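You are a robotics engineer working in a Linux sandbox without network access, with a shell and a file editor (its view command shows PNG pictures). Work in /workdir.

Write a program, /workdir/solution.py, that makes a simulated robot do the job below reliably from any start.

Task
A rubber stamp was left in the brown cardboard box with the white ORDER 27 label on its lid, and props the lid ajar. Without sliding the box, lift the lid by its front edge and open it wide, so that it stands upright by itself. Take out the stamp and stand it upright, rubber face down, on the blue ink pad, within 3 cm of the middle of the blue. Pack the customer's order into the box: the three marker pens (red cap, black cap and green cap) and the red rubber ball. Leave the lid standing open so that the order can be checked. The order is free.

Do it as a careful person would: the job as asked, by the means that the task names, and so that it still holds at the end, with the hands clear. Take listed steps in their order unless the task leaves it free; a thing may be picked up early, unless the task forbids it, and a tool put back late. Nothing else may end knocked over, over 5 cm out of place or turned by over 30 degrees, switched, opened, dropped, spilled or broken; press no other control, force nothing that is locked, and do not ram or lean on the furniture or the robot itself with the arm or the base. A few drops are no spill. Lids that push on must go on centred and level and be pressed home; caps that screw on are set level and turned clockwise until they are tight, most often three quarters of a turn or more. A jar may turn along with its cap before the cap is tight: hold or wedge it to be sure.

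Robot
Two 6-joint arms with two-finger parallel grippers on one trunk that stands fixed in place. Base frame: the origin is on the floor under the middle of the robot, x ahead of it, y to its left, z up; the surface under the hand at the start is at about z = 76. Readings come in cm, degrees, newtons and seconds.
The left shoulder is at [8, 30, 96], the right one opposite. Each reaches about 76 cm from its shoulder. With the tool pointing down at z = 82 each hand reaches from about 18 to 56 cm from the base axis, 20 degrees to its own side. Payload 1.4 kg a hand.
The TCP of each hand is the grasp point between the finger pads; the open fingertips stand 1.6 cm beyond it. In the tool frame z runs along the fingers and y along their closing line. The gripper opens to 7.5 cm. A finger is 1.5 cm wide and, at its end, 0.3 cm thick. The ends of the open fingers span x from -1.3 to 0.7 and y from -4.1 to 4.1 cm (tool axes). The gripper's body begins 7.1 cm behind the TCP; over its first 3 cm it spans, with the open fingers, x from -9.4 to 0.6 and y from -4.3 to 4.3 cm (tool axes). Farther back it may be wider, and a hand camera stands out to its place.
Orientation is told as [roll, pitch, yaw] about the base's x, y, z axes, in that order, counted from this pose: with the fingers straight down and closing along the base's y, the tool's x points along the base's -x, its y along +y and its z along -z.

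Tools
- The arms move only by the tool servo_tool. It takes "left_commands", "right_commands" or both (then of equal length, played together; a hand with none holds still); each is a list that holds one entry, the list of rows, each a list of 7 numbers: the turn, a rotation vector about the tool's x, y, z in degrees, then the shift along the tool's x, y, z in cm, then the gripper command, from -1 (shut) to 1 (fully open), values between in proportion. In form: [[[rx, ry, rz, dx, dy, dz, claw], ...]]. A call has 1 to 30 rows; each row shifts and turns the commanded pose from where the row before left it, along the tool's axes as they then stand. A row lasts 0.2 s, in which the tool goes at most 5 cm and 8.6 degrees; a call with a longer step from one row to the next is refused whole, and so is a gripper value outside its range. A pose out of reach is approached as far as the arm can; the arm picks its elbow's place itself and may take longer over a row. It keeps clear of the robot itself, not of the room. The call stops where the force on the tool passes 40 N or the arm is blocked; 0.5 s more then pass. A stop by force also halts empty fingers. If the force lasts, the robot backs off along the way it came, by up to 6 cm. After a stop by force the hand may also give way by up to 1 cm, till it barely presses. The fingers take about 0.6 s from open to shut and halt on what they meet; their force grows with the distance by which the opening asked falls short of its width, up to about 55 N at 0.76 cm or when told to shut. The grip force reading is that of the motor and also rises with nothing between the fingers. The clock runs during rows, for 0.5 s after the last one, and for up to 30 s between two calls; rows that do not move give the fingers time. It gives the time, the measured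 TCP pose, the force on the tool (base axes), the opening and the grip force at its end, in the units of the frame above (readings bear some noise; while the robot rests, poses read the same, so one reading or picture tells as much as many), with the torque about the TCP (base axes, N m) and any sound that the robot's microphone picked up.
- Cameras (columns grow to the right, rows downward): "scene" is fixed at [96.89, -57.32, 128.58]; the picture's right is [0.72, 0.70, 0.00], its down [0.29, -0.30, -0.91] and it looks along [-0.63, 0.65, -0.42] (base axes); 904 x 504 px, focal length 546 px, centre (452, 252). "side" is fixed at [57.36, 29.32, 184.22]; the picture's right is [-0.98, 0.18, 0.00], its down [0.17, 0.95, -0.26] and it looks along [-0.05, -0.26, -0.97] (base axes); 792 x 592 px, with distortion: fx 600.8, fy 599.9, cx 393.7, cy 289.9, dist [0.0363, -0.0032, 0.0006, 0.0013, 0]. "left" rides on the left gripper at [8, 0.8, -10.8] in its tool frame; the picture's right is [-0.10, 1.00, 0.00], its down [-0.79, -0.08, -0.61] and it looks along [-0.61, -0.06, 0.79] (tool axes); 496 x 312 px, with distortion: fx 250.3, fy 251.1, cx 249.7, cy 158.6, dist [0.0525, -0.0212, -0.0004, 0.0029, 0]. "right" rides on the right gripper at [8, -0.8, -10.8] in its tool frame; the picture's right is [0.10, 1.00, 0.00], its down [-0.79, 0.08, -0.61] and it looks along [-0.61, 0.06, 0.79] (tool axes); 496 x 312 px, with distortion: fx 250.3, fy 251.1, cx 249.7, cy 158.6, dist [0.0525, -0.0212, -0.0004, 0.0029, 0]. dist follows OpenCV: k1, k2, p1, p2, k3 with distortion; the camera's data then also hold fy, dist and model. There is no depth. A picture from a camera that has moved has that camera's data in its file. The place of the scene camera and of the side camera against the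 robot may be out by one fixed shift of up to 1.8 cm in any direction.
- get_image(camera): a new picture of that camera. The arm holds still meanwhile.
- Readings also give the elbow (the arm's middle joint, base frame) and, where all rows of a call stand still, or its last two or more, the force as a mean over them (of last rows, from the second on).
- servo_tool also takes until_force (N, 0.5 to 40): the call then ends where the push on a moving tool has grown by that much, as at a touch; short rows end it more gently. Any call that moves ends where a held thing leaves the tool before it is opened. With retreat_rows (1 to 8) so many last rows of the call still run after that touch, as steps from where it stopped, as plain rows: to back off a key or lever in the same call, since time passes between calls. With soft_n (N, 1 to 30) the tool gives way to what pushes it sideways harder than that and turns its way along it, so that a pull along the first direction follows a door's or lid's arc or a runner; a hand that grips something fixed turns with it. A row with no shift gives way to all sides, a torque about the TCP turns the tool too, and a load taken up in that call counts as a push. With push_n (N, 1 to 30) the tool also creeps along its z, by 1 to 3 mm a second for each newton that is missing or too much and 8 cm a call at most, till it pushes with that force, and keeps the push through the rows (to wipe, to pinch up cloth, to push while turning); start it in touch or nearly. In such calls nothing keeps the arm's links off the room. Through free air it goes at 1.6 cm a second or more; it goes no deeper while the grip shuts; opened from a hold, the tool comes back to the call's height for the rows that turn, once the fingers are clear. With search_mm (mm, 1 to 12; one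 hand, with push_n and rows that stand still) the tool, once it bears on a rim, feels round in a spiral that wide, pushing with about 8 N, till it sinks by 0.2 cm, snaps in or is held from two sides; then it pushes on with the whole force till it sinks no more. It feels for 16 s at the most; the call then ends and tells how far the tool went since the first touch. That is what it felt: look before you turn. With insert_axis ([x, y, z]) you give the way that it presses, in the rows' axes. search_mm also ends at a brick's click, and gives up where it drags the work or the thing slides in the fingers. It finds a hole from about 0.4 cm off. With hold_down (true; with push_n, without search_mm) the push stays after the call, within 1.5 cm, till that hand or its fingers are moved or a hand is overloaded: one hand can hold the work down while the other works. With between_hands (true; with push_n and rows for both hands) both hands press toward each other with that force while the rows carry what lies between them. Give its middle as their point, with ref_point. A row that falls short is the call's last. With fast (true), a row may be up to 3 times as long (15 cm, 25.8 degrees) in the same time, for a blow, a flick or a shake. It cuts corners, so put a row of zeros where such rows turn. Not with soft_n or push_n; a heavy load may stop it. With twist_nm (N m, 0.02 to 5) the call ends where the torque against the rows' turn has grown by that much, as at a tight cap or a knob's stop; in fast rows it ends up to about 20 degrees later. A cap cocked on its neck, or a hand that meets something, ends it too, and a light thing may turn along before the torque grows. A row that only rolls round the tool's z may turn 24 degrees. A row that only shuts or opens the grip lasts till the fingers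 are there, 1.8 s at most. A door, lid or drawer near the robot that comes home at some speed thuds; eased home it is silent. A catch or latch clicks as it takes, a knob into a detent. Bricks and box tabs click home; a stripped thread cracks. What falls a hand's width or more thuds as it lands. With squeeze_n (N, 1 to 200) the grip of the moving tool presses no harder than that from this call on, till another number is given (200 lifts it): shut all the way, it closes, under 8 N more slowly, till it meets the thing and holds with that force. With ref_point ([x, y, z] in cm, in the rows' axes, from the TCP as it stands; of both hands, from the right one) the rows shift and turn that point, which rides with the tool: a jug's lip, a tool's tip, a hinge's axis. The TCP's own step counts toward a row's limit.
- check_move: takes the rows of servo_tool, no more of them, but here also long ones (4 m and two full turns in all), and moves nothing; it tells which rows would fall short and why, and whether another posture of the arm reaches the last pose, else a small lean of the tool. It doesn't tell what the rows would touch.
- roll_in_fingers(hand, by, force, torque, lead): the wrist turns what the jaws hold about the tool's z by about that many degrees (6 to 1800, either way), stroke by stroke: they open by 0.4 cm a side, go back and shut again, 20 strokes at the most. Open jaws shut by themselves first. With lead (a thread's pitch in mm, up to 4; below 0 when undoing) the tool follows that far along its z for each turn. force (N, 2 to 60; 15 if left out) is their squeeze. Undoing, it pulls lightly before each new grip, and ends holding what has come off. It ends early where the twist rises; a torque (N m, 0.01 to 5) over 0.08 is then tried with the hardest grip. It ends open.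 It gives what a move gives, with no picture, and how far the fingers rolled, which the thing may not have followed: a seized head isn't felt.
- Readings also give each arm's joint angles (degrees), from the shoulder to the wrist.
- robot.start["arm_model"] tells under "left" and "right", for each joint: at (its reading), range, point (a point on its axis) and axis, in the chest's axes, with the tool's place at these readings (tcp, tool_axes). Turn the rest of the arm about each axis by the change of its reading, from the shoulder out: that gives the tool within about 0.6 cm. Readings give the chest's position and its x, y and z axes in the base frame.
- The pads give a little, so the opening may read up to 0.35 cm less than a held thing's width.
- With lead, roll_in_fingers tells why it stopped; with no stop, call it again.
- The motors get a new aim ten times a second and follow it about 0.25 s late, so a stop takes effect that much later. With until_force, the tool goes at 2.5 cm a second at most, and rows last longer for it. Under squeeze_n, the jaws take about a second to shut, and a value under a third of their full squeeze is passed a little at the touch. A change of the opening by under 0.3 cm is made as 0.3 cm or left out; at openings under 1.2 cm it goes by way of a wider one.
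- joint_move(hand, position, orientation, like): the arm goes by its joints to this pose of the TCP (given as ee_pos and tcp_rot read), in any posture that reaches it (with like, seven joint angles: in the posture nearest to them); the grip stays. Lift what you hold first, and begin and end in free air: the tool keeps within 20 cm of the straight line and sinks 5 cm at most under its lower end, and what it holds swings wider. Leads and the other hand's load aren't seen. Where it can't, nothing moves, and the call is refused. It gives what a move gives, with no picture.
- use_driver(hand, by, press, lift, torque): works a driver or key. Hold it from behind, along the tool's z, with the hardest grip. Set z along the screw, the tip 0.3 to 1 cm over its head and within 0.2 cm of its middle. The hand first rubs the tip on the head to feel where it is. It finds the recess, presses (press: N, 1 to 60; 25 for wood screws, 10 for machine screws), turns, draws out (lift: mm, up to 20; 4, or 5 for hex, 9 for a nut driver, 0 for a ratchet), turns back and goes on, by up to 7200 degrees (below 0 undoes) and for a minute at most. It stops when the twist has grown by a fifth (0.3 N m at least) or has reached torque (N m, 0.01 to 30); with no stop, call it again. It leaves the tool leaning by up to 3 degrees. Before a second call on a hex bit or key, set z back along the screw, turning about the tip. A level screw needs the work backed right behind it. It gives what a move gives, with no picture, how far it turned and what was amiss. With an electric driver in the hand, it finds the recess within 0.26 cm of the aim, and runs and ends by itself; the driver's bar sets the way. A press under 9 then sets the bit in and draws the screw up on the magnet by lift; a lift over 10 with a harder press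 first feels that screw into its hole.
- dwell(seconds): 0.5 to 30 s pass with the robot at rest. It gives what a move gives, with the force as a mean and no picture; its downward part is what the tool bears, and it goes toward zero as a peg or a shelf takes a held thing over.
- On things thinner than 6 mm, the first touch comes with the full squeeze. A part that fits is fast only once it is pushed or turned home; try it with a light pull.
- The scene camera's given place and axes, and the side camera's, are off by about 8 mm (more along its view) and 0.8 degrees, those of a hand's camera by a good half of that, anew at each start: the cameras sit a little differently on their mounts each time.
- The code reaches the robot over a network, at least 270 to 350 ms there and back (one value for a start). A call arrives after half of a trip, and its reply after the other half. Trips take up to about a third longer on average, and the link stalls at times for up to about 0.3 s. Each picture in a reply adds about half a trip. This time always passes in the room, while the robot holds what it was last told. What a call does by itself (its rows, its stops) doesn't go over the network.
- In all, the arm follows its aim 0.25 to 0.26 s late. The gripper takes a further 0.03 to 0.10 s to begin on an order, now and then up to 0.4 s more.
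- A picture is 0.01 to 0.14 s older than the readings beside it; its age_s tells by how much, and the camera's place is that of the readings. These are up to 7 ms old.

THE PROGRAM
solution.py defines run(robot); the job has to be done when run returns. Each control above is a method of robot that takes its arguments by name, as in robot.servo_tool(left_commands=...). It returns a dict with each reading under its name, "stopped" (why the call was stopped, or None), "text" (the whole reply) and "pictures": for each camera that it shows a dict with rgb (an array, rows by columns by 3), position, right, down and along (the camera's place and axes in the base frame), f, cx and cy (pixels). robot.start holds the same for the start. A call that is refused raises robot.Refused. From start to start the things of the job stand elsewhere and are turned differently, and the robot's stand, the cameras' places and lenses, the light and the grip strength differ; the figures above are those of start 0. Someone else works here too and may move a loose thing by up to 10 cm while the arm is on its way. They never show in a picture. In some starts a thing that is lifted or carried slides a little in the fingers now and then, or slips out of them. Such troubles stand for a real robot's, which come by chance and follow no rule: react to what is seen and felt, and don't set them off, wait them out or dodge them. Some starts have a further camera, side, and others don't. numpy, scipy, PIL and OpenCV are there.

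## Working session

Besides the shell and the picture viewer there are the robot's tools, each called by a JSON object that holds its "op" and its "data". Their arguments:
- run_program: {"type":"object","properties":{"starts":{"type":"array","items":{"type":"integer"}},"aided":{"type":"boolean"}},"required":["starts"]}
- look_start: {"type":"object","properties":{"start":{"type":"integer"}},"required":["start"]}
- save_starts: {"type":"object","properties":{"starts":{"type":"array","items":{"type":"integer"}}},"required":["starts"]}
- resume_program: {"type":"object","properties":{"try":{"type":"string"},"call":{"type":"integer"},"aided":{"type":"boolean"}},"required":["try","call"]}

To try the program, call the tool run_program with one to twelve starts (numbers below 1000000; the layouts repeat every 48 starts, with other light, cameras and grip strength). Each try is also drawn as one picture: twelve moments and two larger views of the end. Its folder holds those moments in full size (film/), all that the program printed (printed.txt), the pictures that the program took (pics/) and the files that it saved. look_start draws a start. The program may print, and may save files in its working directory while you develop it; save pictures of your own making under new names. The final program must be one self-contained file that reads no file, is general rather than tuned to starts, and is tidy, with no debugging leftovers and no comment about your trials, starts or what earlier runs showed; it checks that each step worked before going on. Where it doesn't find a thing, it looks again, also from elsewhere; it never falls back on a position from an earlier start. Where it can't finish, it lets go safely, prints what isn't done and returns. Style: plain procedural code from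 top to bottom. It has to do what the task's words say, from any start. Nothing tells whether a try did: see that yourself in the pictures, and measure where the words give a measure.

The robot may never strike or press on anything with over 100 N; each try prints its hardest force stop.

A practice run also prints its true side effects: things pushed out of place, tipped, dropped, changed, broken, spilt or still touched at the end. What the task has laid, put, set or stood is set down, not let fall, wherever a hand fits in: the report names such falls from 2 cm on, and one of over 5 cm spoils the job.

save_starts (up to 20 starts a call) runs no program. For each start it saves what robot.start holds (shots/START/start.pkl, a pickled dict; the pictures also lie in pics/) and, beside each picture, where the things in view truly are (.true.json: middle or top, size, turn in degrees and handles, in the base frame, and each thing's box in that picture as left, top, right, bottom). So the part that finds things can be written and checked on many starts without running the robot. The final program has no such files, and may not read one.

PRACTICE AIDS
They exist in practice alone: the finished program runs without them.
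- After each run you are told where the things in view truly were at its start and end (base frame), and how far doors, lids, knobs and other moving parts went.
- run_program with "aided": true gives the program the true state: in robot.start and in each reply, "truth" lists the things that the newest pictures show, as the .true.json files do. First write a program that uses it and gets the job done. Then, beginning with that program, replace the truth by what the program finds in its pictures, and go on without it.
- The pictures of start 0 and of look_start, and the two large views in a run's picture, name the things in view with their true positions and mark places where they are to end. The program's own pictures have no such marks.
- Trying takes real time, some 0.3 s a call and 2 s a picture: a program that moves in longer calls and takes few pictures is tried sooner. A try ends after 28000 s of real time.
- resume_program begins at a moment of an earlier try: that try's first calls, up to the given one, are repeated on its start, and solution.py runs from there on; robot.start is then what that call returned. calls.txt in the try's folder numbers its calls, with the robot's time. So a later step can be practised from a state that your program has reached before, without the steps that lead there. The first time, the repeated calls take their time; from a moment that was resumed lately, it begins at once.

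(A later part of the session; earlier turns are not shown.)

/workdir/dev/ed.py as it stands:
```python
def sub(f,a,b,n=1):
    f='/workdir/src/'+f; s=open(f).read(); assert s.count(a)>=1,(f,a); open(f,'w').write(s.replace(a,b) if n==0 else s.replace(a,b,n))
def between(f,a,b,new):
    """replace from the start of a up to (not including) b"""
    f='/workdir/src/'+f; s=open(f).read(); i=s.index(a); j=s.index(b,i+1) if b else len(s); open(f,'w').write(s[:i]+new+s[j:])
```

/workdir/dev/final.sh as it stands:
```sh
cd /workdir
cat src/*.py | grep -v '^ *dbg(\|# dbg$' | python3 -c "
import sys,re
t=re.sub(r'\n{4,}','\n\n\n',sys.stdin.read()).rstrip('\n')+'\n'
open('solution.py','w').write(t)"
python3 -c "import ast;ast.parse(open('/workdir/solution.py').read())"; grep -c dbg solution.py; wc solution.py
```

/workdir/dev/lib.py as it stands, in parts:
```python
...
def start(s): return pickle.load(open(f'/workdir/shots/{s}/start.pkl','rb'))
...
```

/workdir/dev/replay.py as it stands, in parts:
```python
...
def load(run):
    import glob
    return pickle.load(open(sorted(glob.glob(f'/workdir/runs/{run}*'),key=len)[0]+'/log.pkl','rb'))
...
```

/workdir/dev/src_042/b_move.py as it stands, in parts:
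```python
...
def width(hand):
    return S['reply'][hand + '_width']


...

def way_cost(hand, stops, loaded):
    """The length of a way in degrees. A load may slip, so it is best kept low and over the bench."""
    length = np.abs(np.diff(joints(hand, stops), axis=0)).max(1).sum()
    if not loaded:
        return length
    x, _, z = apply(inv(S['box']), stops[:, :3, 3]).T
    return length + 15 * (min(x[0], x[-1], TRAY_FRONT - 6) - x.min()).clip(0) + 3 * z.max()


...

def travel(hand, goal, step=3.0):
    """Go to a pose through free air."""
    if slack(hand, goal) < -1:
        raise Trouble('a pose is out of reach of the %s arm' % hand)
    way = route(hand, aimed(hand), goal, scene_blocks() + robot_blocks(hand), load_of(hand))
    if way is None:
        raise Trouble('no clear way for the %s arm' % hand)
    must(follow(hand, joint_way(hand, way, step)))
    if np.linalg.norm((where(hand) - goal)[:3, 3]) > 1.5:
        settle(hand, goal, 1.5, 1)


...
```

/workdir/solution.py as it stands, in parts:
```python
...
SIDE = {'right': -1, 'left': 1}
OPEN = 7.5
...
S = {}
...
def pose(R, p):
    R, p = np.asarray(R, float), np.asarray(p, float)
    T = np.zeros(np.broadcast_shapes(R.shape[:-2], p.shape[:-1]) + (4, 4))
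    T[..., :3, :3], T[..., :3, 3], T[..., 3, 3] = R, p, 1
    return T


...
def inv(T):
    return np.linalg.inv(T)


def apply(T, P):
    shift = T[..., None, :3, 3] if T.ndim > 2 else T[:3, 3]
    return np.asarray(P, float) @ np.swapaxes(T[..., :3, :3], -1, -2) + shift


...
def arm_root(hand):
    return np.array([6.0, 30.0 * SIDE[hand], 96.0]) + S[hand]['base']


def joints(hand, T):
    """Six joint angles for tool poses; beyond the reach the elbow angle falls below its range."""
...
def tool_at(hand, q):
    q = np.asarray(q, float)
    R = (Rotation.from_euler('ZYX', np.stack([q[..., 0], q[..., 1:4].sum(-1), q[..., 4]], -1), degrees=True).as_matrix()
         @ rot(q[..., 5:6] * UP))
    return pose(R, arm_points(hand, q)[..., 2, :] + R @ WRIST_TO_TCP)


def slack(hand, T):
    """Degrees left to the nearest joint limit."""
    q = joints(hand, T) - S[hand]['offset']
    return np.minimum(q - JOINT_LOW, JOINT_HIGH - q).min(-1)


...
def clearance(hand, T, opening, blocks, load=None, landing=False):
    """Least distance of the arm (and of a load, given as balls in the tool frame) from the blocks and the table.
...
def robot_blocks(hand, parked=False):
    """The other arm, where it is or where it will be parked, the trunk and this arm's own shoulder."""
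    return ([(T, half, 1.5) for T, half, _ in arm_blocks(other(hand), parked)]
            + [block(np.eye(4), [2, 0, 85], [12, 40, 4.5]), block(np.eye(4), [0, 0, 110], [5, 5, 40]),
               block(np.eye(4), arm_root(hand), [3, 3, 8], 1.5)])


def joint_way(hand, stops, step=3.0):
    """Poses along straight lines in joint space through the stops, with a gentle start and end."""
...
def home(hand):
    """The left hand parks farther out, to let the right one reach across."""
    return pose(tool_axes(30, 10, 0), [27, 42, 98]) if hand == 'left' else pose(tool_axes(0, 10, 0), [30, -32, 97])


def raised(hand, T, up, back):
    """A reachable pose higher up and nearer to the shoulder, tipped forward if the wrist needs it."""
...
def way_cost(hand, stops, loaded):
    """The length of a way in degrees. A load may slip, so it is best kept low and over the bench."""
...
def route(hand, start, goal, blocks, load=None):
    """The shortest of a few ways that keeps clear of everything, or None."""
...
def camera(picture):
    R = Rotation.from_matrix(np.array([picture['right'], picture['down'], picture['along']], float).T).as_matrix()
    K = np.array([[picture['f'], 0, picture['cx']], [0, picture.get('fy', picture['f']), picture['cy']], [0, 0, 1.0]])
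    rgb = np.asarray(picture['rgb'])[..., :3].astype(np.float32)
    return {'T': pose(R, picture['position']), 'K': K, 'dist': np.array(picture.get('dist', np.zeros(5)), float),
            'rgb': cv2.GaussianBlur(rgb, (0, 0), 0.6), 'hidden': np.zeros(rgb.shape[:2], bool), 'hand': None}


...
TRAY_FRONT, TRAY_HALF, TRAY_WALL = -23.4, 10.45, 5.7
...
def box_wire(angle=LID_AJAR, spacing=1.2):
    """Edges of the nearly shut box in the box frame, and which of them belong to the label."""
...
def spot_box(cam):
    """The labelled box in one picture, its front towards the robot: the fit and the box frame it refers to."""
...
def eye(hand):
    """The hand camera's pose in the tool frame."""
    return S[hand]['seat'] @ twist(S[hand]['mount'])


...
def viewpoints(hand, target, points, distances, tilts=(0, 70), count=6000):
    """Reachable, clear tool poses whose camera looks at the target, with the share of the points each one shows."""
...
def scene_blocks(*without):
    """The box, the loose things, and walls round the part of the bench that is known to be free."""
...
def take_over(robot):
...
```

```bash
cd /workdir && cat > dev/stuck.py <<'E'
import sys, pickle, json, numpy as np
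sys.dont_write_bytecode=True
sys.path.insert(0,'/workdir')
from solution import *
class R: 
    class Refused(Exception): pass
def setup(k, mid):
    r=R(); r.start=pickle.load(open(f'shots/{k}/start.pkl','rb')); take_over(r)
    S['views']=[]
    for n,p in r.start['pictures'].items():
        if n in SIDE: continue
        cam=camera(p); cam['name']=n
        fit,B=spot_box(cam)
        if fit: S['box']=B; break
    print(S['box'].round(2))
if __name__=='__main__':
    setup(36,None)
    B=S['box']=pose(np.eye(3),[55-TRAY_FRONT/2-0.2,-5,S['box'][2,3]]); print(B[:3,3])
    j=json.load(open('runs/045_start324/pics/038_right.json')); j['rgb']=np.zeros((312,496,3))
    T=camera(j)['T']@inv(S['right']['seat'])
    print(T.round(2), joints('right',T).round(1), slack('right',T))
    S['left']['goal']=joints('left',home('left'))
    import solution
    solution.where=lambda h: home('left') if h=='left' else T
    blocks=scene_blocks()+robot_blocks('right')
    print('ends',clearance('right',np.array([T,home('right')]),OPEN,blocks))
    for i,b in enumerate(blocks): print(i,np.round(b[0][:3,3],1),np.round(b[1],1),clearance('right',np.array([T,home('right')]),OPEN,[b]).round(1), clearance('right',joint_way('right',[T,home('right')],1.5),OPEN,[b]).min().round(1))
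    w=route('right',T,home('right'),blocks); print(None if w is None else len(w))
    for l in ((5, 0), (10, 0), (8, 8), (16, 4), (12, 16)):
        U=raised('right',T,*l); print(l, None if U is None else clearance('right',joint_way('right',[T,U,home('right')],1.5),OPEN,blocks).round(1))
E
python3 dev/stuck.py | cut -c1-300
```

```text
[[ 1.    0.    0.   66.62]
 [ 0.    1.    0.   -3.6 ]
 [ 0.    0.    1.   76.1 ]
 [ 0.    0.    0.    1.  ]]
[66.5 -5.  76.1]
[[  0.42  -0.9    0.1   54.68]
 [ -0.72  -0.26   0.64 -23.68]
 [ -0.55  -0.34  -0.76  97.18]
 [  0.     0.     0.     1.  ]] [  -1.5   41.1   54.2   78.2  -40.1 -111.8] 6.206919545058568
ends [5.28762893 5.92      ]
0 [ -66.5   64.2 -106.1] [33. 20. 30.] [5.3 5.9] 1.5
1 [ -66.5  -68.3 -106.1] [22. 20. 30.] [18.4 19.3] 18.5
2 [-96.5   5.  -82.1] [20. 60.  6.] [18.4 19.3] 18.5
3 [-43.1   5.  -78.9] [ 0.2 10.4  2.8] [17.2 19.3] 17.2
4 [-54.8  15.4 -78.9] [11.7  0.2  2.8] [15.1 19.3] 15.2
5 [-54.8  -5.4 -78.9] [11.7  0.2  2.8] [18.4 19.3] 18.5
6 [-43.5   5.  -87.5] [12.2 12.6  3. ] [11.7 19.3] 11.8
7 [ -28.3  -42.7 -115.1] [4.3 4.3 4.3] [18.4 19.3] 18.5
8 [ -33.   -45.4 -116.1] [4.3 4.3 4.3] [18.4 19.3] 18.5
9 [ -27.1  -42.1 -122.4] [4.3 4.3 4.3] [18.4 19.3] 18.5
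10 [ -21.7  -39.  -122.4] [4.3 4.3 4.3] [18.4 19.3] 18.5
11 [ -16.2  -35.8 -122.3] [4.3 4.3 4.3] [18.4 19.3] 18.5
12 [ -10.7  -32.7 -122.3] [4.3 4.3 4.3] [18.4 19.3] 18.5
13 [  -5.2  -29.6 -122.2] [4.3 4.3 4.3] [18.4 19.3] 18.5
14 [ 64.9 -22.9  95.3] [5.2 6.  8. ] [18.4 19.3] 18.5
15 [ 54.7 -22.9 100.8] [4.5 2.5 2.5] [18.4 19.3] 18.5
16 [ -2.   0. -85.] [12.  40.   4.5] [18.4 16. ] 16.0
17 [   0.    0. -110.] [ 5.  5. 40.] [18.4 19.3] 18.5
18 [ -6.  30. -96.] [3. 3. 8.] [14.4  7.5] 7.5
None
(5, 0) [5.3 5.3 5.2 5.2 5.2 5.  4.6 4.2 3.8 3.5 3.2 2.9 2.6 2.4 2.2 2.  1.8 1.7
 1.6 1.5 1.5 1.5 1.5 1.5 1.6 1.7 1.9 2.  2.2 2.6 3.2 3.9 4.7 5.5 6.4 6.5
 6.3 6.2 6.1 6.  6.  6.  6.2 6.1 6.1 6.  5.9]
(10, 0) [5.3 5.3 5.3 5.2 5.2 5.2 5.2 5.2 5.  4.6 4.2 3.8 3.5 3.2 2.9 2.6 2.4 2.2
 2.  1.8 1.7 1.6 1.5 1.4 1.4 1.4 1.5 1.6 1.7 1.8 2.  2.1 2.4 2.7 3.3 4.
 4.7 5.5 6.4 6.4 6.2 6.1 6.1 6.  5.9 6.  6.1 6.1 6.1 6.  5.9]
(8, 8) [5.2 5.1 4.9 4.8 4.6 4.5 4.4 4.3 4.2 3.9 3.5 3.2 2.9 2.6 2.3 2.  1.8 1.6
 1.4 1.3 1.2 1.1 1.  1.  1.  1.1 1.1 1.3 1.7 2.3 3.  3.7 4.5 5.3 6.1 6.7
 6.6 6.4 6.3 6.2 6.1 6.  6.1 6.2 6.2 6.2 6.1 6.  5.9]
(16, 4) [5.3 5.2 5.1 5.1 5.  4.9 4.9 4.8 4.8 4.7 4.7 4.6 4.6 4.5 4.1 3.8 3.5 3.2
 2.9 2.6 2.4 2.2 2.  1.8 1.6 1.5 1.4 1.3 1.3 1.2 1.2 1.3 1.3 1.4 1.5 1.6
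 1.8 2.2 2.8 3.4 4.2 4.9 5.7 6.5 6.5 6.4 6.2 6.1 6.1 6.  6.  6.1 6.2 6.1
 6.1 6.  5.9]
(12, 16) None
```

```bash
cd /workdir && grep -n "route(" solution.py; grep -ln "^def route" src/*.py; cat dev/ed.py; cat > dev/stuck2.py <<'E'
import sys, pickle, json, numpy as np, time
sys.dont_write_bytecode=True
sys.path.insert(0,'/workdir')
import solution
from solution import *
class R: 
    class Refused(Exception): pass
def aside(hand, T, angle):
    A = tool_at(hand, joints(hand, T) + [angle, 0, 0, 0, 0, 0])
    return A if slack(hand, A) > 1 else None
def route2(hand,start,goal,blocks):
    ends = clearance(hand, np.array([start, goal]), OPEN, blocks)
    outs, ins = ([[]] + [[T] for T in (aside(hand, end, a) for a in (-8,8,-16,16)) if T is not None] for end in (start, goal))
    ways = [[start] + a + via + b + [goal] for a in outs for b in ins for via in ([], [home(hand)])]
    ways.sort(key=lambda way: way_cost(hand, np.array(way), False))
    for margin in (3.5, 2.0):
        for way in ways:
            path = joint_way(hand, way, 1.5)
            near = [gap - 0.4 + 0.3 * np.linalg.norm(path[:, :3, 3] - T[:3, 3], axis=1) for gap, T in zip(ends, (start, goal))]
            if (clearance(hand, path, OPEN, blocks) > np.minimum(margin, np.minimum(*near))).all(): return way
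solution.where=lambda h: home(h)
r=R(); r.start=pickle.load(open('shots/36/start.pkl','rb'))
for x in (55,60,65):
  for y in (-5,-10,-15):
    take_over(r)
    B=S['box']=pose(np.eye(3),[x+11.5,y,76.1])
    for hand in SIDE:
        middle=apply(B,[-14,0,7]); far=max(0,np.linalg.norm((middle-arm_root(hand))[:2])-62)
        T,shown=viewpoints(hand,middle,apply(B,box_wire()[0]),(26+far/2,38+far))
        T=T[shown>0.85][:250]
        blocks=scene_blocks()+robot_blocks(hand)
        bad=[t for t in T if route(hand,t,home(hand),blocks) is None]
        still=[t for t in bad if route2(hand,t,home(hand),blocks) is None]
        print(x,y,hand,len(T),len(bad),len(still),flush=True)
E
OMP_NUM_THREADS=1 OPENBLAS_NUM_THREADS=1 timeout 550 python3 dev/stuck2.py
```

```text
393:def route(hand, start, goal, blocks, load=None):
415:    way = route(hand, aimed(hand), goal, scene_blocks() + robot_blocks(hand), load_of(hand))
src/b_move.py
def sub(f,a,b,n=1):
    f='/workdir/src/'+f; s=open(f).read(); assert s.count(a)>=1,(f,a); open(f,'w').write(s.replace(a,b) if n==0 else s.replace(a,b,n))
def between(f,a,b,new):
    """replace from the start of a up to (not including) b"""
    f='/workdir/src/'+f; s=open(f).read(); i=s.index(a); j=s.index(b,i+1) if b else len(s); open(f,'w').write(s[:i]+new+s[j:])
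55 -5 right 250 0 0
55 -5 left 250 0 0
55 -10 right 250 0 0
55 -10 left 250 0 0
55 -15 right 250 0 0
55 -15 left 250 0 0
60 -5 right 250 0 0
60 -5 left 250 0 0
60 -10 right 250 0 0
60 -10 left 250 0 0
60 -15 right 250 0 0
60 -15 left 250 0 0
65 -5 right 250 0 0
65 -5 left 250 0 0
65 -10 right 250 0 0
65 -10 left 250 0 0
65 -15 right 250 0 0
65 -15 left 250 0 0
```

```bash
cd /workdir && python3 - <<'E'
s=open('dev/stuck2.py').read()
i=s.index("for x in (55,60,65):")
s=s[:i]+'''
take_over(r); B=S['box']=pose(np.eye(3),[66.5,-5,76.1])
j=json.load(open('runs/045_start324/pics/038_right.json')); j['rgb']=np.zeros((312,496,3))
T=camera(j)['T']@inv(S['right']['seat']); blocks=scene_blocks()+robot_blocks('right')
print('324:',route('right',T,home('right'),blocks) is not None, route2('right',T,home('right'),blocks) is not None)
for x in (55,60,65):
  for y in (-5,-10,-15):
    take_over(r)
    B=S['box']=pose(np.eye(3),[x+11.5,y,76.1])
    for hand in SIDE:
        middle=apply(B,[-14,0,7]); far=max(0,np.linalg.norm((middle-arm_root(hand))[:2])-62)
        T,shown=viewpoints(hand,middle,apply(B,box_wire()[0]),(26+far/2,38+far),count=60000)
        blocks=scene_blocks()+robot_blocks(hand)
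        n=(shown>0.8).sum()
        T=T[(shown>0.8)&(np.abs(joints(hand,T)[:,5])>85)&(clearance(hand,T,OPEN,blocks)<8)]
        m=len(T); T=T[:150]
        bad=[t for t in T if route(hand,t,home(hand),blocks) is None]
        still=[t for t in bad if route2(hand,t,home(hand),blocks) is None]
        print(x,y,hand,n,m,len(T),len(bad),len(still),flush=True)
'''
open('dev/stuck3.py','w').write(s)
E
OMP_NUM_THREADS=1 OPENBLAS_NUM_THREADS=1 timeout 550 python3 dev/stuck3.py
```

```text
324: False True
55 -5 right 12064 699 150 0 0
55 -5 left 13139 869 150 0 0
55 -10 right 11818 608 150 0 0
55 -10 left 11920 803 150 0 0
55 -15 right 11918 581 150 0 0
55 -15 left 12657 731 150 0 0
60 -5 right 12599 725 150 1 0
60 -5 left 12861 849 150 0 0
60 -10 right 12270 637 150 0 0
60 -10 left 14239 748 150 0 0
60 -15 right 12635 605 150 0 0
60 -15 left 14148 614 150 0 0
65 -5 right 11271 606 150 0 0
65 -5 left 15489 784 150 0 0
65 -10 right 11551 611 150 0 0
65 -10 left 15342 651 150 0 0
65 -15 right 12169 592 150 0 0
65 -15 left 14385 523 150 0 0
```

```bash
cd /workdir && python3 - <<'E'
exec(open('/workdir/dev/ed.py').read())
sub('b_move.py','def way_cost(','''def swung(hand, T, angle):
    """The same posture with the shoulder swung aside, if the joints allow it."""
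    T = tool_at(hand, joints(hand, T) + [angle, 0, 0, 0, 0, 0])
    return T if slack(hand, T) > 1 else None


def way_cost(''')
between('b_move.py','def route(','def travel(','''def detours(hand, start, goal, step_out, sizes, loaded):
    """Ways that may step out of the direct one at either end and may pass the parking place, shortest first."""
    outs, ins = ([[]] + [[T] for T in (step_out(hand, end, *size) for size in sizes) if T is not None]
                 for end in (start, goal))
    ways = [[start] + a + via + b + [goal] for a in outs for b in ins for via in ([], [home(hand)])]
    return sorted(ways, key=lambda way: way_cost(hand, np.array(way), loaded))


def route(hand, start, goal, blocks, load=None):
    """The shortest of a few ways that keeps clear of everything, over things or else round them, or None."""
    opening = width(hand)
    ends = clearance(hand, np.array([start, goal]), opening, blocks, load)
    lifts, swings = ((5, 0), (10, 0), (8, 8), (16, 4), (12, 16)), ((-8,), (8,), (-16,), (16,))
    for step_out, sizes in ((raised, lifts), (swung, swings)):
        ways = detours(hand, start, goal, step_out, sizes, load is not None)
        for margin, way in itertools.product((3.5, 2.0), ways):
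            path = joint_way(hand, way, 1.5)
            near = [gap - 0.4 + 0.3 * np.linalg.norm(path[:, :3, 3] - T[:3, 3], axis=1)
                    for gap, T in zip(ends, (start, goal))]
            if (clearance(hand, path, opening, blocks, load) > np.minimum(margin, np.minimum(*near))).all():
                return way
    return None


''')
E
sh dev/final.sh; diff dev/solution_042.py solution.py; awk 'length>120' solution.py | wc -l; grep -c dbg solution.py
cat > dev/stuck4.py <<'E'
exec(open('/workdir/dev/stuck3.py').read().split("for x in (55,60,65):")[0])
sys.path.insert(0,'/workdir/dev'); import solution_042 as old
old.S.update(S); old.where=solution.where
same=0;n=0
for hand in SIDE:
    middle=apply(B,[-14,0,7]); T,shown=viewpoints(hand,middle,apply(B,box_wire()[0]),(26,38)); blocks=scene_blocks()+robot_blocks(hand)
    for a,b in zip(T[:150],T[150:300]):
        u,v=route(hand,a,b,blocks),old.route(hand,a,b,blocks); n+=1
        same+= v is not None and len(u)==len(v) and np.allclose(u,v)
print('same as before:',same,'of',n)
E
python3 dev/stuck4.py
```

```text
0
 2143 13429 97249 solution.py
383a384,389
> def swung(hand, T, angle):
>     """The same posture with the shoulder swung aside, if the joints allow it."""
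>     T = tool_at(hand, joints(hand, T) + [angle, 0, 0, 0, 0, 0])
>     return T if slack(hand, T) > 1 else None
> 
> 
392a399,406
> def detours(hand, start, goal, step_out, sizes, loaded):
>     """Ways that may step out of the direct one at either end and may pass the parking place, shortest first."""
>     outs, ins = ([[]] + [[T] for T in (step_out(hand, end, *size) for size in sizes) if T is not None]
>                  for end in (start, goal))
>     ways = [[start] + a + via + b + [goal] for a in outs for b in ins for via in ([], [home(hand)])]
>     return sorted(ways, key=lambda way: way_cost(hand, np.array(way), loaded))
> 
> 
394c408
<     """The shortest of a few ways that keeps clear of everything, or None."""
---
>     """The shortest of a few ways that keeps clear of everything, over things or else round them, or None."""
397,402c411,414
<     lifts = ((5, 0), (10, 0), (8, 8), (16, 4), (12, 16))
<     outs, ins = ([[]] + [[T] for T in (raised(hand, end, *l) for l in lifts) if T is not None] for end in (start, goal))
<     ways = [[start] + a + via + b + [goal] for a in outs for b in ins for via in ([], [home(hand)])]
<     ways.sort(key=lambda way: way_cost(hand, np.array(way), load is not None))
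<     for margin in (3.5, 2.0):
<         for way in ways:
---
>     lifts, swings = ((5, 0), (10, 0), (8, 8), (16, 4), (12, 16)), ((-8,), (8,), (-16,), (16,))
>     for step_out, sizes in ((raised, lifts), (swung, swings)):
>         ways = detours(hand, start, goal, step_out, sizes, load is not None)
>         for margin, way in itertools.product((3.5, 2.0), ways):
0
0
324: True True
same as before: 300 of 300
```

{"op": "run_program", "data": {"starts": [372,323,325,326,327,328,329,330,331,333,350,364]}}

```text
start 372: the program ran to its end; ended at 573 s after 212 calls; force stops 0; side effects: none; picture: runs/046_start372/film.png
truly, at the start (base frame, cm): box lid middle [55.3, -5.0, 82.3], turned to 7.7 degrees (shut 0.0, open 98.0); ink pad top [45.8, 42.2, 77.4], turned 166.0 degrees; marker pen middle [37.0, 17.0, 76.9], turned 0.0 degrees; marker pen middle [47.0, 19.0, 76.9], turned -115.0 degrees; marker pen middle [41.0, -25.0, 76.9], turned 0.0 degrees; rubber ball middle [33.1, 33.2, 78.2], turned -163.0 degrees; ink pad middle [44.9, 38.7, 76.8], turned 166.0 degrees; lid right flap middle [57.8, 30.9, 76.1], turned to 0.0 degrees (shut 73.0, open 0.0); lid right flap middle [58.3, 30.4, 76.3], turned to 0.0 degrees (shut 73.0, open 0.0); lid right corner tab middle [57.7, 17.3, 76.1], turned to 0.0 degrees (shut 85.0, open 0.0); lid right corner tab middle [58.3, 16.8, 76.3], turned to 0.0 degrees (shut 85.0, open 0.0); lid right back tab middle [58.4, 45.2, 76.3], turned to 0.0 degrees (shut 88.0, open 0.0); lid right back tab middle [58.1, 45.7, 76.1], turned to 0.0 degrees (shut 88.0, open 0.0); box lid middle [41.9, -59.4, 93.6], turned to -0.0 degrees (shut 0.0, open 98.0); box lid middle [42.0, -60.3, 87.2], turned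 to -0.0 degrees (shut 0.0, open 98.0); box lid middle [42.2, -59.6, 80.8], turned to -0.0 degrees (shut 0.0, open 98.0)
truly, at the end (base frame, cm): box lid middle [72.8, -5.0, 87.5], turned to 97.0 degrees (shut 0.0, open 98.0); rubber stamp middle [45.9, 42.6, 81.3], turned -15.0 degrees; ink pad top [45.8, 42.2, 77.4], turned 166.0 degrees; marker pen middle [52.6, -10.0, 77.1], turned 1.0 degrees; order box tray top [55.0, -5.0, 76.2], turned 0.0 degrees; marker pen middle [54.0, -5.7, 77.1], turned 177.0 degrees; marker pen middle [54.4, -2.9, 77.1], turned 2.0 degrees; rubber ball middle [50.6, 1.9, 78.4], turned 120.0 degrees; ink pad middle [44.9, 38.7, 76.8], turned 166.0 degrees; box lid middle [41.9, -59.4, 93.6], turned to -0.0 degrees (shut 0.0, open 98.0); box lid middle [42.1, -60.3, 100.1], turned to -0.0 degrees (shut 0.0, open 98.0); box lid middle [42.0, -60.3, 87.2], turned to -0.0 degrees (shut 0.0, open 98.0); box lid middle [41.8, -60.8, 106.5], turned to -0.0 degrees (shut 0.0, open 98.0); box lid middle [41.6, -58.4, 112.9], turned to -0.0 degrees (shut 0.0, open 98.0); takeaway box middle [41.4, -57.7, 117.5], turned 177.0 degrees; box lid middle [42.2, -59.6, 80.8], turned to -0.0 degrees (shut 0.0, open 98.0)
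truly, parts that move: box lid turns from 0 (shut) to 98 (open) degrees: 7.7 at the start, 7.7 to 7.7 on the way, 7.7 at the end; lid right flap turns from 73 (shut) to 0 (open) degrees: 0 at the start, 0 to 0 on the way, 0 at the end; lid right flap turns from 73 (shut) to 0 (open) degrees: 0 at the start, 0 to 0 on the way, 0 at the end; lid right corner tab turns from 85 (shut) to 0 (open) degrees: 0 at the start, 0 to 0 on the way, 0 at the end; lid right corner tab turns from 85 (shut) to 0 (open) degrees: 0 at the start, 0 to 0 on the way, 0 at the end; lid right back tab turns from 88 (shut) to 0 (open) degrees: 0 at the start, 0 to 0 on the way, 0 at the end; lid right back tab turns from 88 (shut) to 0 (open) degrees: 0 at the start, 0 to 0 on the way, 0 at the end; box lid turns from 0 (shut) to 98 (open) degrees: -0 at the start, -0 to -0 on the way, -0 at the end
The lid stands open, the stamp is on the pad and the order is packed.

start 323: the program ran to its end; ended at 612 s after 234 calls; force stops 0; side effects: none; picture: runs/046_start323/film.png
truly, at the start (base frame, cm): box lid middle [55.3, -10.0, 82.3], turned to 7.7 degrees (shut 0.0, open 98.0); ink pad top [45.8, 40.5, 77.4], turned -167.0 degrees; marker pen middle [37.0, 12.0, 76.9], turned 0.0 degrees; marker pen middle [47.0, 14.0, 76.9], turned -115.0 degrees; marker pen middle [41.0, -30.0, 76.9], turned 0.0 degrees; rubber ball middle [30.6, 28.4, 78.2], turned 162.0 degrees; ink pad middle [46.6, 37.0, 76.8], turned -167.0 degrees; lid right flap middle [57.8, 25.9, 76.1], turned to 0.0 degrees (shut 73.0, open 0.0); lid right flap middle [58.3, 25.4, 76.3], turned to 0.0 degrees (shut 73.0, open 0.0); lid right back tab middle [58.4, 40.2, 76.3], turned to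 0.0 degrees (shut 88.0, open 0.0); lid right back tab middle [58.1, 40.7, 76.1], turned to 0.0 degrees (shut 88.0, open 0.0); order box middle [54.9, -10.0, 78.9], turned 0.0 degrees; lid right corner tab middle [57.7, 12.3, 76.1], turned to 0.0 degrees (shut 85.0, open 0.0); lid right corner tab middle [58.3, 11.8, 76.3], turned to 0.0 degrees (shut 85.0, open 0.0); tray right flap middle [59.0, 56.0, 76.3], turned to -0.0 degrees (shut 90.0, open 0.0); box lid middle [41.9, -64.4, 93.6], turned to -0.0 degrees (shut 0.0, open 98.0)
truly, at the end (base frame, cm): box lid middle [73.0, -10.0, 87.5], turned to 97.3 degrees (shut 0.0, open 98.0); rubber stamp middle [46.3, 40.8, 81.3], turned 3.0 degrees; ink pad top [45.8, 40.5, 77.4], turned -167.0 degrees; marker pen middle [52.3, -15.1, 77.1], turned 0.0 degrees; order box tray top [55.1, -10.0, 76.2], turned 0.0 degrees; marker pen middle [53.7, -10.8, 77.1], turned -179.0 degrees; marker pen middle [59.1, -7.9, 77.1], turned 5.0 degrees; rubber ball middle [52.7, -4.6, 78.4], turned 175.0 degrees; ink pad middle [46.6, 37.0, 76.8], turned -167.0 degrees; box lid middle [41.9, -64.4, 93.6], turned to -0.0 degrees (shut 0.0, open 98.0); box lid middle [42.1, -65.3, 100.1], turned to -0.0 degrees (shut 0.0, open 98.0); box lid middle [42.0, -65.3, 87.2], turned to -0.0 degrees (shut 0.0, open 98.0); box lid middle [41.6, -63.4, 112.9], turned to -0.0 degrees (shut 0.0, open 98.0); box lid middle [41.8, -65.8, 106.5], turned to -0.0 degrees (shut 0.0, open 98.0); order box middle [55.1, -10.0, 78.9], turned 0.0 degrees; lid right back tab middle [58.1, 40.7, 76.1], turned to 0.0 degrees (shut 88.0, open 0.0)
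truly, parts that move: box lid turns from 0 (shut) to 98 (open) degrees: 7.7 at the start, 7.7 to 7.7 on the way, 7.7 at the end; lid right flap turns from 73 (shut) to 0 (open) degrees: 0 at the start, 0 to 0 on the way, 0 at the end; lid right flap turns from 73 (shut) to 0 (open) degrees: 0 at the start, 0 to 0 on the way, 0 at the end; lid right back tab turns from 88 (shut) to 0 (open) degrees: 0 at the start, 0 to 0 on the way, 0 at the end; lid right back tab turns from 88 (shut) to 0 (open) degrees: 0 at the start, 0 to 0 on the way, 0 at the end; lid right corner tab turns from 85 (shut) to 0 (open) degrees: 0 at the start, 0 to 0 on the way, 0 at the end; lid right corner tab turns from 85 (shut) to 0 (open) degrees: 0 at the start, 0 to 0 on the way, 0 at the end; tray right flap turns from 90 (shut) to 0 (open) degrees: -0 at the start, -0 to -0 on the way, -0 at the end
The lid stands open, the stamp is on the pad and the order is packed.

start 325: the program ran to its end; ended at 559 s after 211 calls; force stops 0; side effects: none; picture: runs/046_start325/film.png
truly, at the start (base frame, cm): box lid middle [60.3, -5.0, 82.3], turned to 7.7 degrees (shut 0.0, open 98.0); ink pad top [54.3, 41.1, 77.4], turned 0.0 degrees; marker pen middle [42.0, 17.0, 76.9], turned 0.0 degrees; marker pen middle [52.0, 19.0, 76.9], turned -115.0 degrees; marker pen middle [46.0, -25.0, 76.9], turned 0.0 degrees; rubber ball middle [35.1, 36.1, 78.2], turned -39.0 degrees; ink pad middle [54.3, 44.7, 76.8], turned 0.0 degrees; lid right flap middle [62.8, 30.9, 76.1], turned to 0.0 degrees (shut 73.0, open 0.0); lid right flap middle [63.3, 30.4, 76.3], turned to 0.0 degrees (shut 73.0, open 0.0); lid right corner tab middle [62.7, 17.3, 76.1], turned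 to 0.0 degrees (shut 85.0, open 0.0); lid right corner tab middle [63.3, 16.8, 76.3], turned to 0.0 degrees (shut 85.0, open 0.0); lid right back tab middle [63.4, 45.2, 76.3], turned to 0.0 degrees (shut 88.0, open 0.0); lid right back tab middle [63.1, 45.7, 76.1], turned to 0.0 degrees (shut 88.0, open 0.0); box lid middle [46.9, -59.4, 93.6], turned to -0.0 degrees (shut 0.0, open 98.0); takeaway box middle [46.6, -59.4, 91.8], turned 177.0 degrees; box lid middle [47.0, -60.3, 87.2], turned to -0.0 degrees (shut 0.0, open 98.0)
truly, at the end (base frame, cm): box lid middle [77.8, -5.0, 87.5], turned to 97.3 degrees (shut 0.0, open 98.0); rubber stamp middle [54.5, 41.4, 81.3], turned -5.0 degrees; ink pad top [54.3, 41.1, 77.4], turned 0.0 degrees; marker pen middle [57.1, -10.0, 77.1], turned -2.0 degrees; order box tray top [60.0, -5.0, 76.2], turned 0.0 degrees; marker pen middle [57.4, -2.6, 77.1], turned -178.0 degrees; marker pen middle [57.8, -6.3, 77.1], turned 1.0 degrees; rubber ball middle [60.3, 1.8, 78.4], turned -98.0 degrees; box lid middle [46.9, -59.4, 93.6], turned to -0.0 degrees (shut 0.0, open 98.0); box lid middle [47.1, -60.3, 100.1], turned to -0.0 degrees (shut 0.0, open 98.0); takeaway box middle [46.6, -59.4, 91.8], turned 177.0 degrees; takeaway box middle [46.7, -60.3, 98.2], turned 176.0 degrees; takeaway box middle [46.3, -58.4, 111.1], turned 176.0 degrees; ink pad middle [54.3, 44.7, 76.8], turned 0.0 degrees; box lid middle [47.0, -60.3, 87.2], turned to -0.0 degrees (shut 0.0, open 98.0); box lid middle [46.8, -60.8, 106.5], turned to -0.0 degrees (shut 0.0, open 98.0)
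truly, parts that move: box lid turns from 0 (shut) to 98 (open) degrees: 7.7 at the start, 7.7 to 7.7 on the way, 7.7 at the end; lid right flap turns from 73 (shut) to 0 (open) degrees: 0 at the start, 0 to 0 on the way, 0 at the end; lid right flap turns from 73 (shut) to 0 (open) degrees: 0 at the start, 0 to 0 on the way, 0 at the end; lid right corner tab turns from 85 (shut) to 0 (open) degrees: 0 at the start, 0 to 0 on the way, 0 at the end; lid right corner tab turns from 85 (shut) to 0 (open) degrees: 0 at the start, 0 to 0 on the way, 0 at the end; lid right back tab turns from 88 (shut) to 0 (open) degrees: 0 at the start, 0 to 0 on the way, 0 at the end; lid right back tab turns from 88 (shut) to 0 (open) degrees: 0 at the start, 0 to 0 on the way, 0 at the end; box lid turns from 0 (shut) to 98 (open) degrees: -0 at the start, -0 to -0 on the way, -0 at the end
The lid stands open, the stamp is on the pad and the order is packed.

start 326: the program ran to its end; ended at 604 s after 218 calls; force stops 0; side effects: none; picture: runs/046_start326/film.png
truly, at the start (base frame, cm): box lid middle [55.3, -10.0, 82.3], turned to 7.7 degrees (shut 0.0, open 98.0); ink pad top [45.0, 36.1, 77.4], turned 59.0 degrees; marker pen middle [37.0, 12.0, 76.9], turned 0.0 degrees; marker pen middle [47.0, 14.0, 76.9], turned -115.0 degrees; marker pen middle [41.0, -30.0, 76.9], turned 0.0 degrees; rubber ball middle [31.8, 23.2, 78.2], turned 114.0 degrees; ink pad middle [41.9, 38.0, 76.8], turned 59.0 degrees; lid right flap middle [57.8, 25.9, 76.1], turned to 0.0 degrees (shut 73.0, open 0.0); lid right flap middle [58.3, 25.4, 76.3], turned to 0.0 degrees (shut 73.0, open 0.0); lid right back tab middle [58.4, 40.2, 76.3], turned to 0.0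 degrees (shut 88.0, open 0.0); order box middle [54.9, -10.0, 78.9], turned 0.0 degrees; lid right corner tab middle [57.7, 12.3, 76.1], turned to 0.0 degrees (shut 85.0, open 0.0); lid right corner tab middle [58.3, 11.8, 76.3], turned to 0.0 degrees (shut 85.0, open 0.0); tray right flap middle [59.0, 56.0, 76.3], turned to -0.0 degrees (shut 90.0, open 0.0); takeaway box middle [41.6, -64.4, 91.8], turned 177.0 degrees; box lid middle [41.9, -64.4, 93.6], turned to -0.0 degrees (shut 0.0, open 98.0)
truly, at the end (base frame, cm): box lid middle [72.4, -10.0, 87.7], turned to 95.0 degrees (shut 0.0, open 98.0); rubber stamp middle [45.1, 36.2, 81.3], turned -112.0 degrees; ink pad top [45.0, 36.1, 77.4], turned 59.0 degrees; marker pen middle [53.2, -15.1, 77.1], turned 0.0 degrees; order box tray top [55.0, -10.0, 76.2], turned 0.0 degrees; marker pen middle [54.4, -11.4, 77.1], turned 177.0 degrees; marker pen middle [52.8, -8.2, 77.1], turned -6.0 degrees; rubber ball middle [54.0, -4.3, 78.4], turned 97.0 degrees; ink pad middle [41.9, 38.0, 76.8], turned 59.0 degrees; box lid middle [41.9, -64.4, 93.6], turned to -0.0 degrees (shut 0.0, open 98.0); box lid middle [42.1, -65.3, 100.1], turned to -0.0 degrees (shut 0.0, open 98.0); takeaway box middle [41.6, -64.4, 91.8], turned 177.0 degrees; takeaway box middle [41.3, -63.4, 111.1], turned 176.0 degrees; box lid middle [41.6, -63.4, 112.9], turned to -0.0 degrees (shut 0.0, open 98.0); box lid middle [42.0, -65.3, 87.2], turned to -0.0 degrees (shut 0.0, open 98.0); box lid middle [41.8, -65.8, 106.5], turned to -0.0 degrees (shut 0.0, open 98.0)
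truly, parts that move: box lid turns from 0 (shut) to 98 (open) degrees: 7.7 at the start, 7.7 to 7.7 on the way, 7.7 at the end; lid right flap turns from 73 (shut) to 0 (open) degrees: 0 at the start, 0 to 0 on the way, 0 at the end; lid right flap turns from 73 (shut) to 0 (open) degrees: 0 at the start, 0 to 0 on the way, 0 at the end; lid right back tab turns from 88 (shut) to 0 (open) degrees: 0 at the start, 0 to 0 on the way, 0 at the end; lid right corner tab turns from 85 (shut) to 0 (open) degrees: 0 at the start, 0 to 0 on the way, 0 at the end; lid right corner tab turns from 85 (shut) to 0 (open) degrees: 0 at the start, 0 to 0 on the way, 0 at the end; tray right flap turns from 90 (shut) to 0 (open) degrees: -0 at the start, -0 to -0 on the way, -0 at the end; box lid turns from 0 (shut) to 98 (open) degrees: -0 at the start, -0 to -0 on the way, -0 at the end
The lid stands open, the stamp is on the pad and the order is packed.

start 327: the program ran to its end; ended at 690 s after 248 calls; force stops 0; side effects: none; picture: runs/046_start327/film.png
truly, at the start (base frame, cm): box lid middle [65.3, -10.0, 82.3], turned to 7.7 degrees (shut 0.0, open 98.0); ink pad top [57.4, 30.0, 77.4], turned 1.0 degrees; marker pen middle [47.0, 12.0, 76.9], turned 0.0 degrees; marker pen middle [57.0, 14.0, 76.9], turned -115.0 degrees; marker pen middle [51.0, -30.0, 76.9], turned 0.0 degrees; rubber ball middle [42.0, 26.3, 78.2], turned 36.0 degrees; ink pad middle [57.3, 33.6, 76.8], turned 1.0 degrees; lid right flap middle [67.8, 25.9, 76.1], turned to 0.0 degrees (shut 73.0, open 0.0); lid right flap middle [68.3, 25.4, 76.3], turned to 0.0 degrees (shut 73.0, open 0.0); order box middle [64.9, -10.0, 78.9], turned 0.0 degrees; lid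 right back tab middle [68.1, 40.7, 76.1], turned to 0.0 degrees (shut 88.0, open 0.0); lid right back tab middle [68.4, 40.2, 76.3], turned to 0.0 degrees (shut 88.0, open 0.0); lid right corner tab middle [67.7, 12.3, 76.1], turned to 0.0 degrees (shut 85.0, open 0.0); lid right corner tab middle [68.3, 11.8, 76.3], turned to 0.0 degrees (shut 85.0, open 0.0); box lid middle [51.9, -64.4, 93.6], turned to -0.0 degrees (shut 0.0, open 98.0); box lid middle [52.0, -65.3, 87.2], turned to -0.0 degrees (shut 0.0, open 98.0)
truly, at the end (base frame, cm): box lid middle [82.0, -9.9, 88.0], turned to 91.9 degrees (shut 0.0, open 98.0); rubber stamp middle [56.8, 29.8, 81.3], turned -8.0 degrees; ink pad top [57.4, 30.0, 77.4], turned 1.0 degrees; marker pen middle [62.3, -15.0, 77.1], turned 2.0 degrees; order box tray top [65.2, -10.0, 76.2], turned 1.0 degrees; marker pen middle [62.0, -10.8, 77.2], turned 176.0 degrees; marker pen middle [63.2, -8.1, 77.1], turned 2.0 degrees; rubber ball middle [65.4, -4.2, 78.4], turned 16.0 degrees; ink pad middle [57.3, 33.6, 76.8], turned 1.0 degrees; box lid middle [51.9, -64.4, 93.6], turned to -0.0 degrees (shut 0.0, open 98.0); box lid middle [52.1, -65.3, 100.1], turned to -0.0 degrees (shut 0.0, open 98.0); box lid middle [52.0, -65.3, 87.2], turned to -0.0 degrees (shut 0.0, open 98.0); box lid middle [51.6, -63.4, 112.9], turned to -0.0 degrees (shut 0.0, open 98.0); box lid middle [51.8, -65.8, 106.5], turned to -0.0 degrees (shut 0.0, open 98.0); takeaway box middle [51.5, -65.8, 104.6], turned 177.0 degrees; box lid middle [52.2, -64.6, 80.8], turned to -0.0 degrees (shut 0.0, open 98.0)
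truly, parts that move: box lid turns from 0 (shut) to 98 (open) degrees: 7.7 at the start, 7.7 to 7.7 on the way, 7.7 at the end; lid right flap turns from 73 (shut) to 0 (open) degrees: 0 at the start, 0 to 0 on the way, 0 at the end; lid right flap turns from 73 (shut) to 0 (open) degrees: 0 at the start, 0 to 0 on the way, 0 at the end; lid right back tab turns from 88 (shut) to 0 (open) degrees: 0 at the start, 0 to 0 on the way, 0 at the end; lid right back tab turns from 88 (shut) to 0 (open) degrees: 0 at the start, 0 to 0 on the way, 0 at the end; lid right corner tab turns from 85 (shut) to 0 (open) degrees: 0 at the start, 0 to 0 on the way, 0 at the end; lid right corner tab turns from 85 (shut) to 0 (open) degrees: 0 at the start, 0 to 0 on the way, 0 at the end; box lid turns from 0 (shut) to 98 (open) degrees: -0 at the start, -0 to -0 on the way, -0 at the end
The lid stands open, the stamp is on the pad and the order is packed.

start 328: the program ran to its end; ended at 606 s after 220 calls; force stops 0; side effects: none; picture: runs/046_start328/film.png
truly, at the start (base frame, cm): box lid middle [60.3, -10.0, 82.3], turned to 7.7 degrees (shut 0.0, open 98.0); ink pad top [48.3, 37.4, 77.4], turned -173.0 degrees; marker pen middle [42.0, 12.0, 76.9], turned 0.0 degrees; marker pen middle [52.0, 14.0, 76.9], turned -115.0 degrees; marker pen middle [46.0, -30.0, 76.9], turned 0.0 degrees; rubber ball middle [42.2, 21.4, 78.2], turned -72.0 degrees; ink pad middle [48.7, 33.8, 76.8], turned -173.0 degrees; lid right flap middle [62.8, 25.9, 76.1], turned to 0.0 degrees (shut 73.0, open 0.0); lid right flap middle [63.3, 25.4, 76.3], turned to 0.0 degrees (shut 73.0, open 0.0); lid right back tab middle [63.4, 40.2, 76.3], turned to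 0.0 degrees (shut 88.0, open 0.0); lid right back tab middle [63.1, 40.7, 76.1], turned to 0.0 degrees (shut 88.0, open 0.0); order box middle [59.9, -10.0, 78.9], turned 0.0 degrees; lid right corner tab middle [62.7, 12.3, 76.1], turned to 0.0 degrees (shut 85.0, open 0.0); lid right corner tab middle [63.3, 11.8, 76.3], turned to 0.0 degrees (shut 85.0, open 0.0); box lid middle [46.9, -64.4, 93.6], turned to -0.0 degrees (shut 0.0, open 98.0); box lid middle [47.0, -65.3, 87.2], turned to -0.0 degrees (shut 0.0, open 98.0)
truly, at the end (base frame, cm): box lid middle [76.9, -10.0, 87.9], turned to 93.3 degrees (shut 0.0, open 98.0); rubber stamp middle [48.9, 37.7, 81.3], turned 4.0 degrees; ink pad top [48.3, 37.4, 77.4], turned -173.0 degrees; marker pen middle [59.2, -14.4, 77.1], turned -2.0 degrees; order box tray top [59.9, -10.0, 76.2], turned 0.0 degrees; marker pen middle [59.1, -10.3, 77.1], turned 177.0 degrees; marker pen middle [59.4, -7.6, 77.1], turned -1.0 degrees; rubber ball middle [55.6, -3.7, 78.4], turned -40.0 degrees; ink pad middle [48.7, 33.8, 76.8], turned -173.0 degrees; box lid middle [46.9, -64.4, 93.6], turned to -0.0 degrees (shut 0.0, open 98.0); box lid middle [47.1, -65.3, 100.1], turned to -0.0 degrees (shut 0.0, open 98.0); box lid middle [47.0, -65.3, 87.2], turned to -0.0 degrees (shut 0.0, open 98.0); box lid middle [46.6, -63.4, 112.9], turned to -0.0 degrees (shut 0.0, open 98.0); order box middle [59.8, -10.0, 78.9], turned 0.0 degrees; box lid middle [46.8, -65.8, 106.5], turned to -0.0 degrees (shut 0.0, open 98.0); box lid middle [47.2, -64.6, 80.8], turned to -0.0 degrees (shut 0.0, open 98.0)
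truly, parts that move: box lid turns from 0 (shut) to 98 (open) degrees: 7.7 at the start, 7.7 to 7.7 on the way, 7.7 at the end; lid right flap turns from 73 (shut) to 0 (open) degrees: 0 at the start, 0 to 0 on the way, 0 at the end; lid right flap turns from 73 (shut) to 0 (open) degrees: 0 at the start, 0 to 0 on the way, 0 at the end; lid right back tab turns from 88 (shut) to 0 (open) degrees: 0 at the start, 0 to 0 on the way, 0 at the end; lid right back tab turns from 88 (shut) to 0 (open) degrees: 0 at the start, 0 to 0 on the way, 0 at the end; lid right corner tab turns from 85 (shut) to 0 (open) degrees: 0 at the start, 0 to 0 on the way, 0 at the end; lid right corner tab turns from 85 (shut) to 0 (open) degrees: 0 at the start, 0 to 0 on the way, 0 at the end; box lid turns from 0 (shut) to 98 (open) degrees: -0 at the start, -0 to -0 on the way, -0 at the end
The lid stands open, the stamp is on the pad and the order is packed.

start 329: the program ran to its end; ended at 589 s after 207 calls; force stops 0; side effects: none; picture: runs/046_start329/film.png
truly, at the start (base frame, cm): box lid middle [55.3, -10.0, 82.3], turned to 7.7 degrees (shut 0.0, open 98.0); ink pad top [50.4, 44.7, 77.4], turned 152.0 degrees; marker pen middle [37.0, 12.0, 76.9], turned 0.0 degrees; marker pen middle [47.0, 14.0, 76.9], turned -115.0 degrees; marker pen middle [41.0, -30.0, 76.9], turned 0.0 degrees; rubber ball middle [37.9, 23.5, 78.2], turned 63.0 degrees; ink pad middle [48.7, 41.5, 76.8], turned 152.0 degrees; lid right flap middle [57.8, 25.9, 76.1], turned to 0.0 degrees (shut 73.0, open 0.0); lid right flap middle [58.3, 25.4, 76.3], turned to 0.0 degrees (shut 73.0, open 0.0); lid right back tab middle [58.4, 40.2, 76.3], turned to 0.0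 degrees (shut 88.0, open 0.0); lid right back tab middle [58.1, 40.7, 76.1], turned to 0.0 degrees (shut 88.0, open 0.0); order box middle [54.9, -10.0, 78.9], turned 0.0 degrees; lid right corner tab middle [57.7, 12.3, 76.1], turned to 0.0 degrees (shut 85.0, open 0.0); lid right corner tab middle [58.3, 11.8, 76.3], turned to 0.0 degrees (shut 85.0, open 0.0); box lid middle [41.9, -64.4, 93.6], turned to -0.0 degrees (shut 0.0, open 98.0); tray right flap middle [59.0, 56.0, 76.3], turned to -0.0 degrees (shut 90.0, open 0.0)
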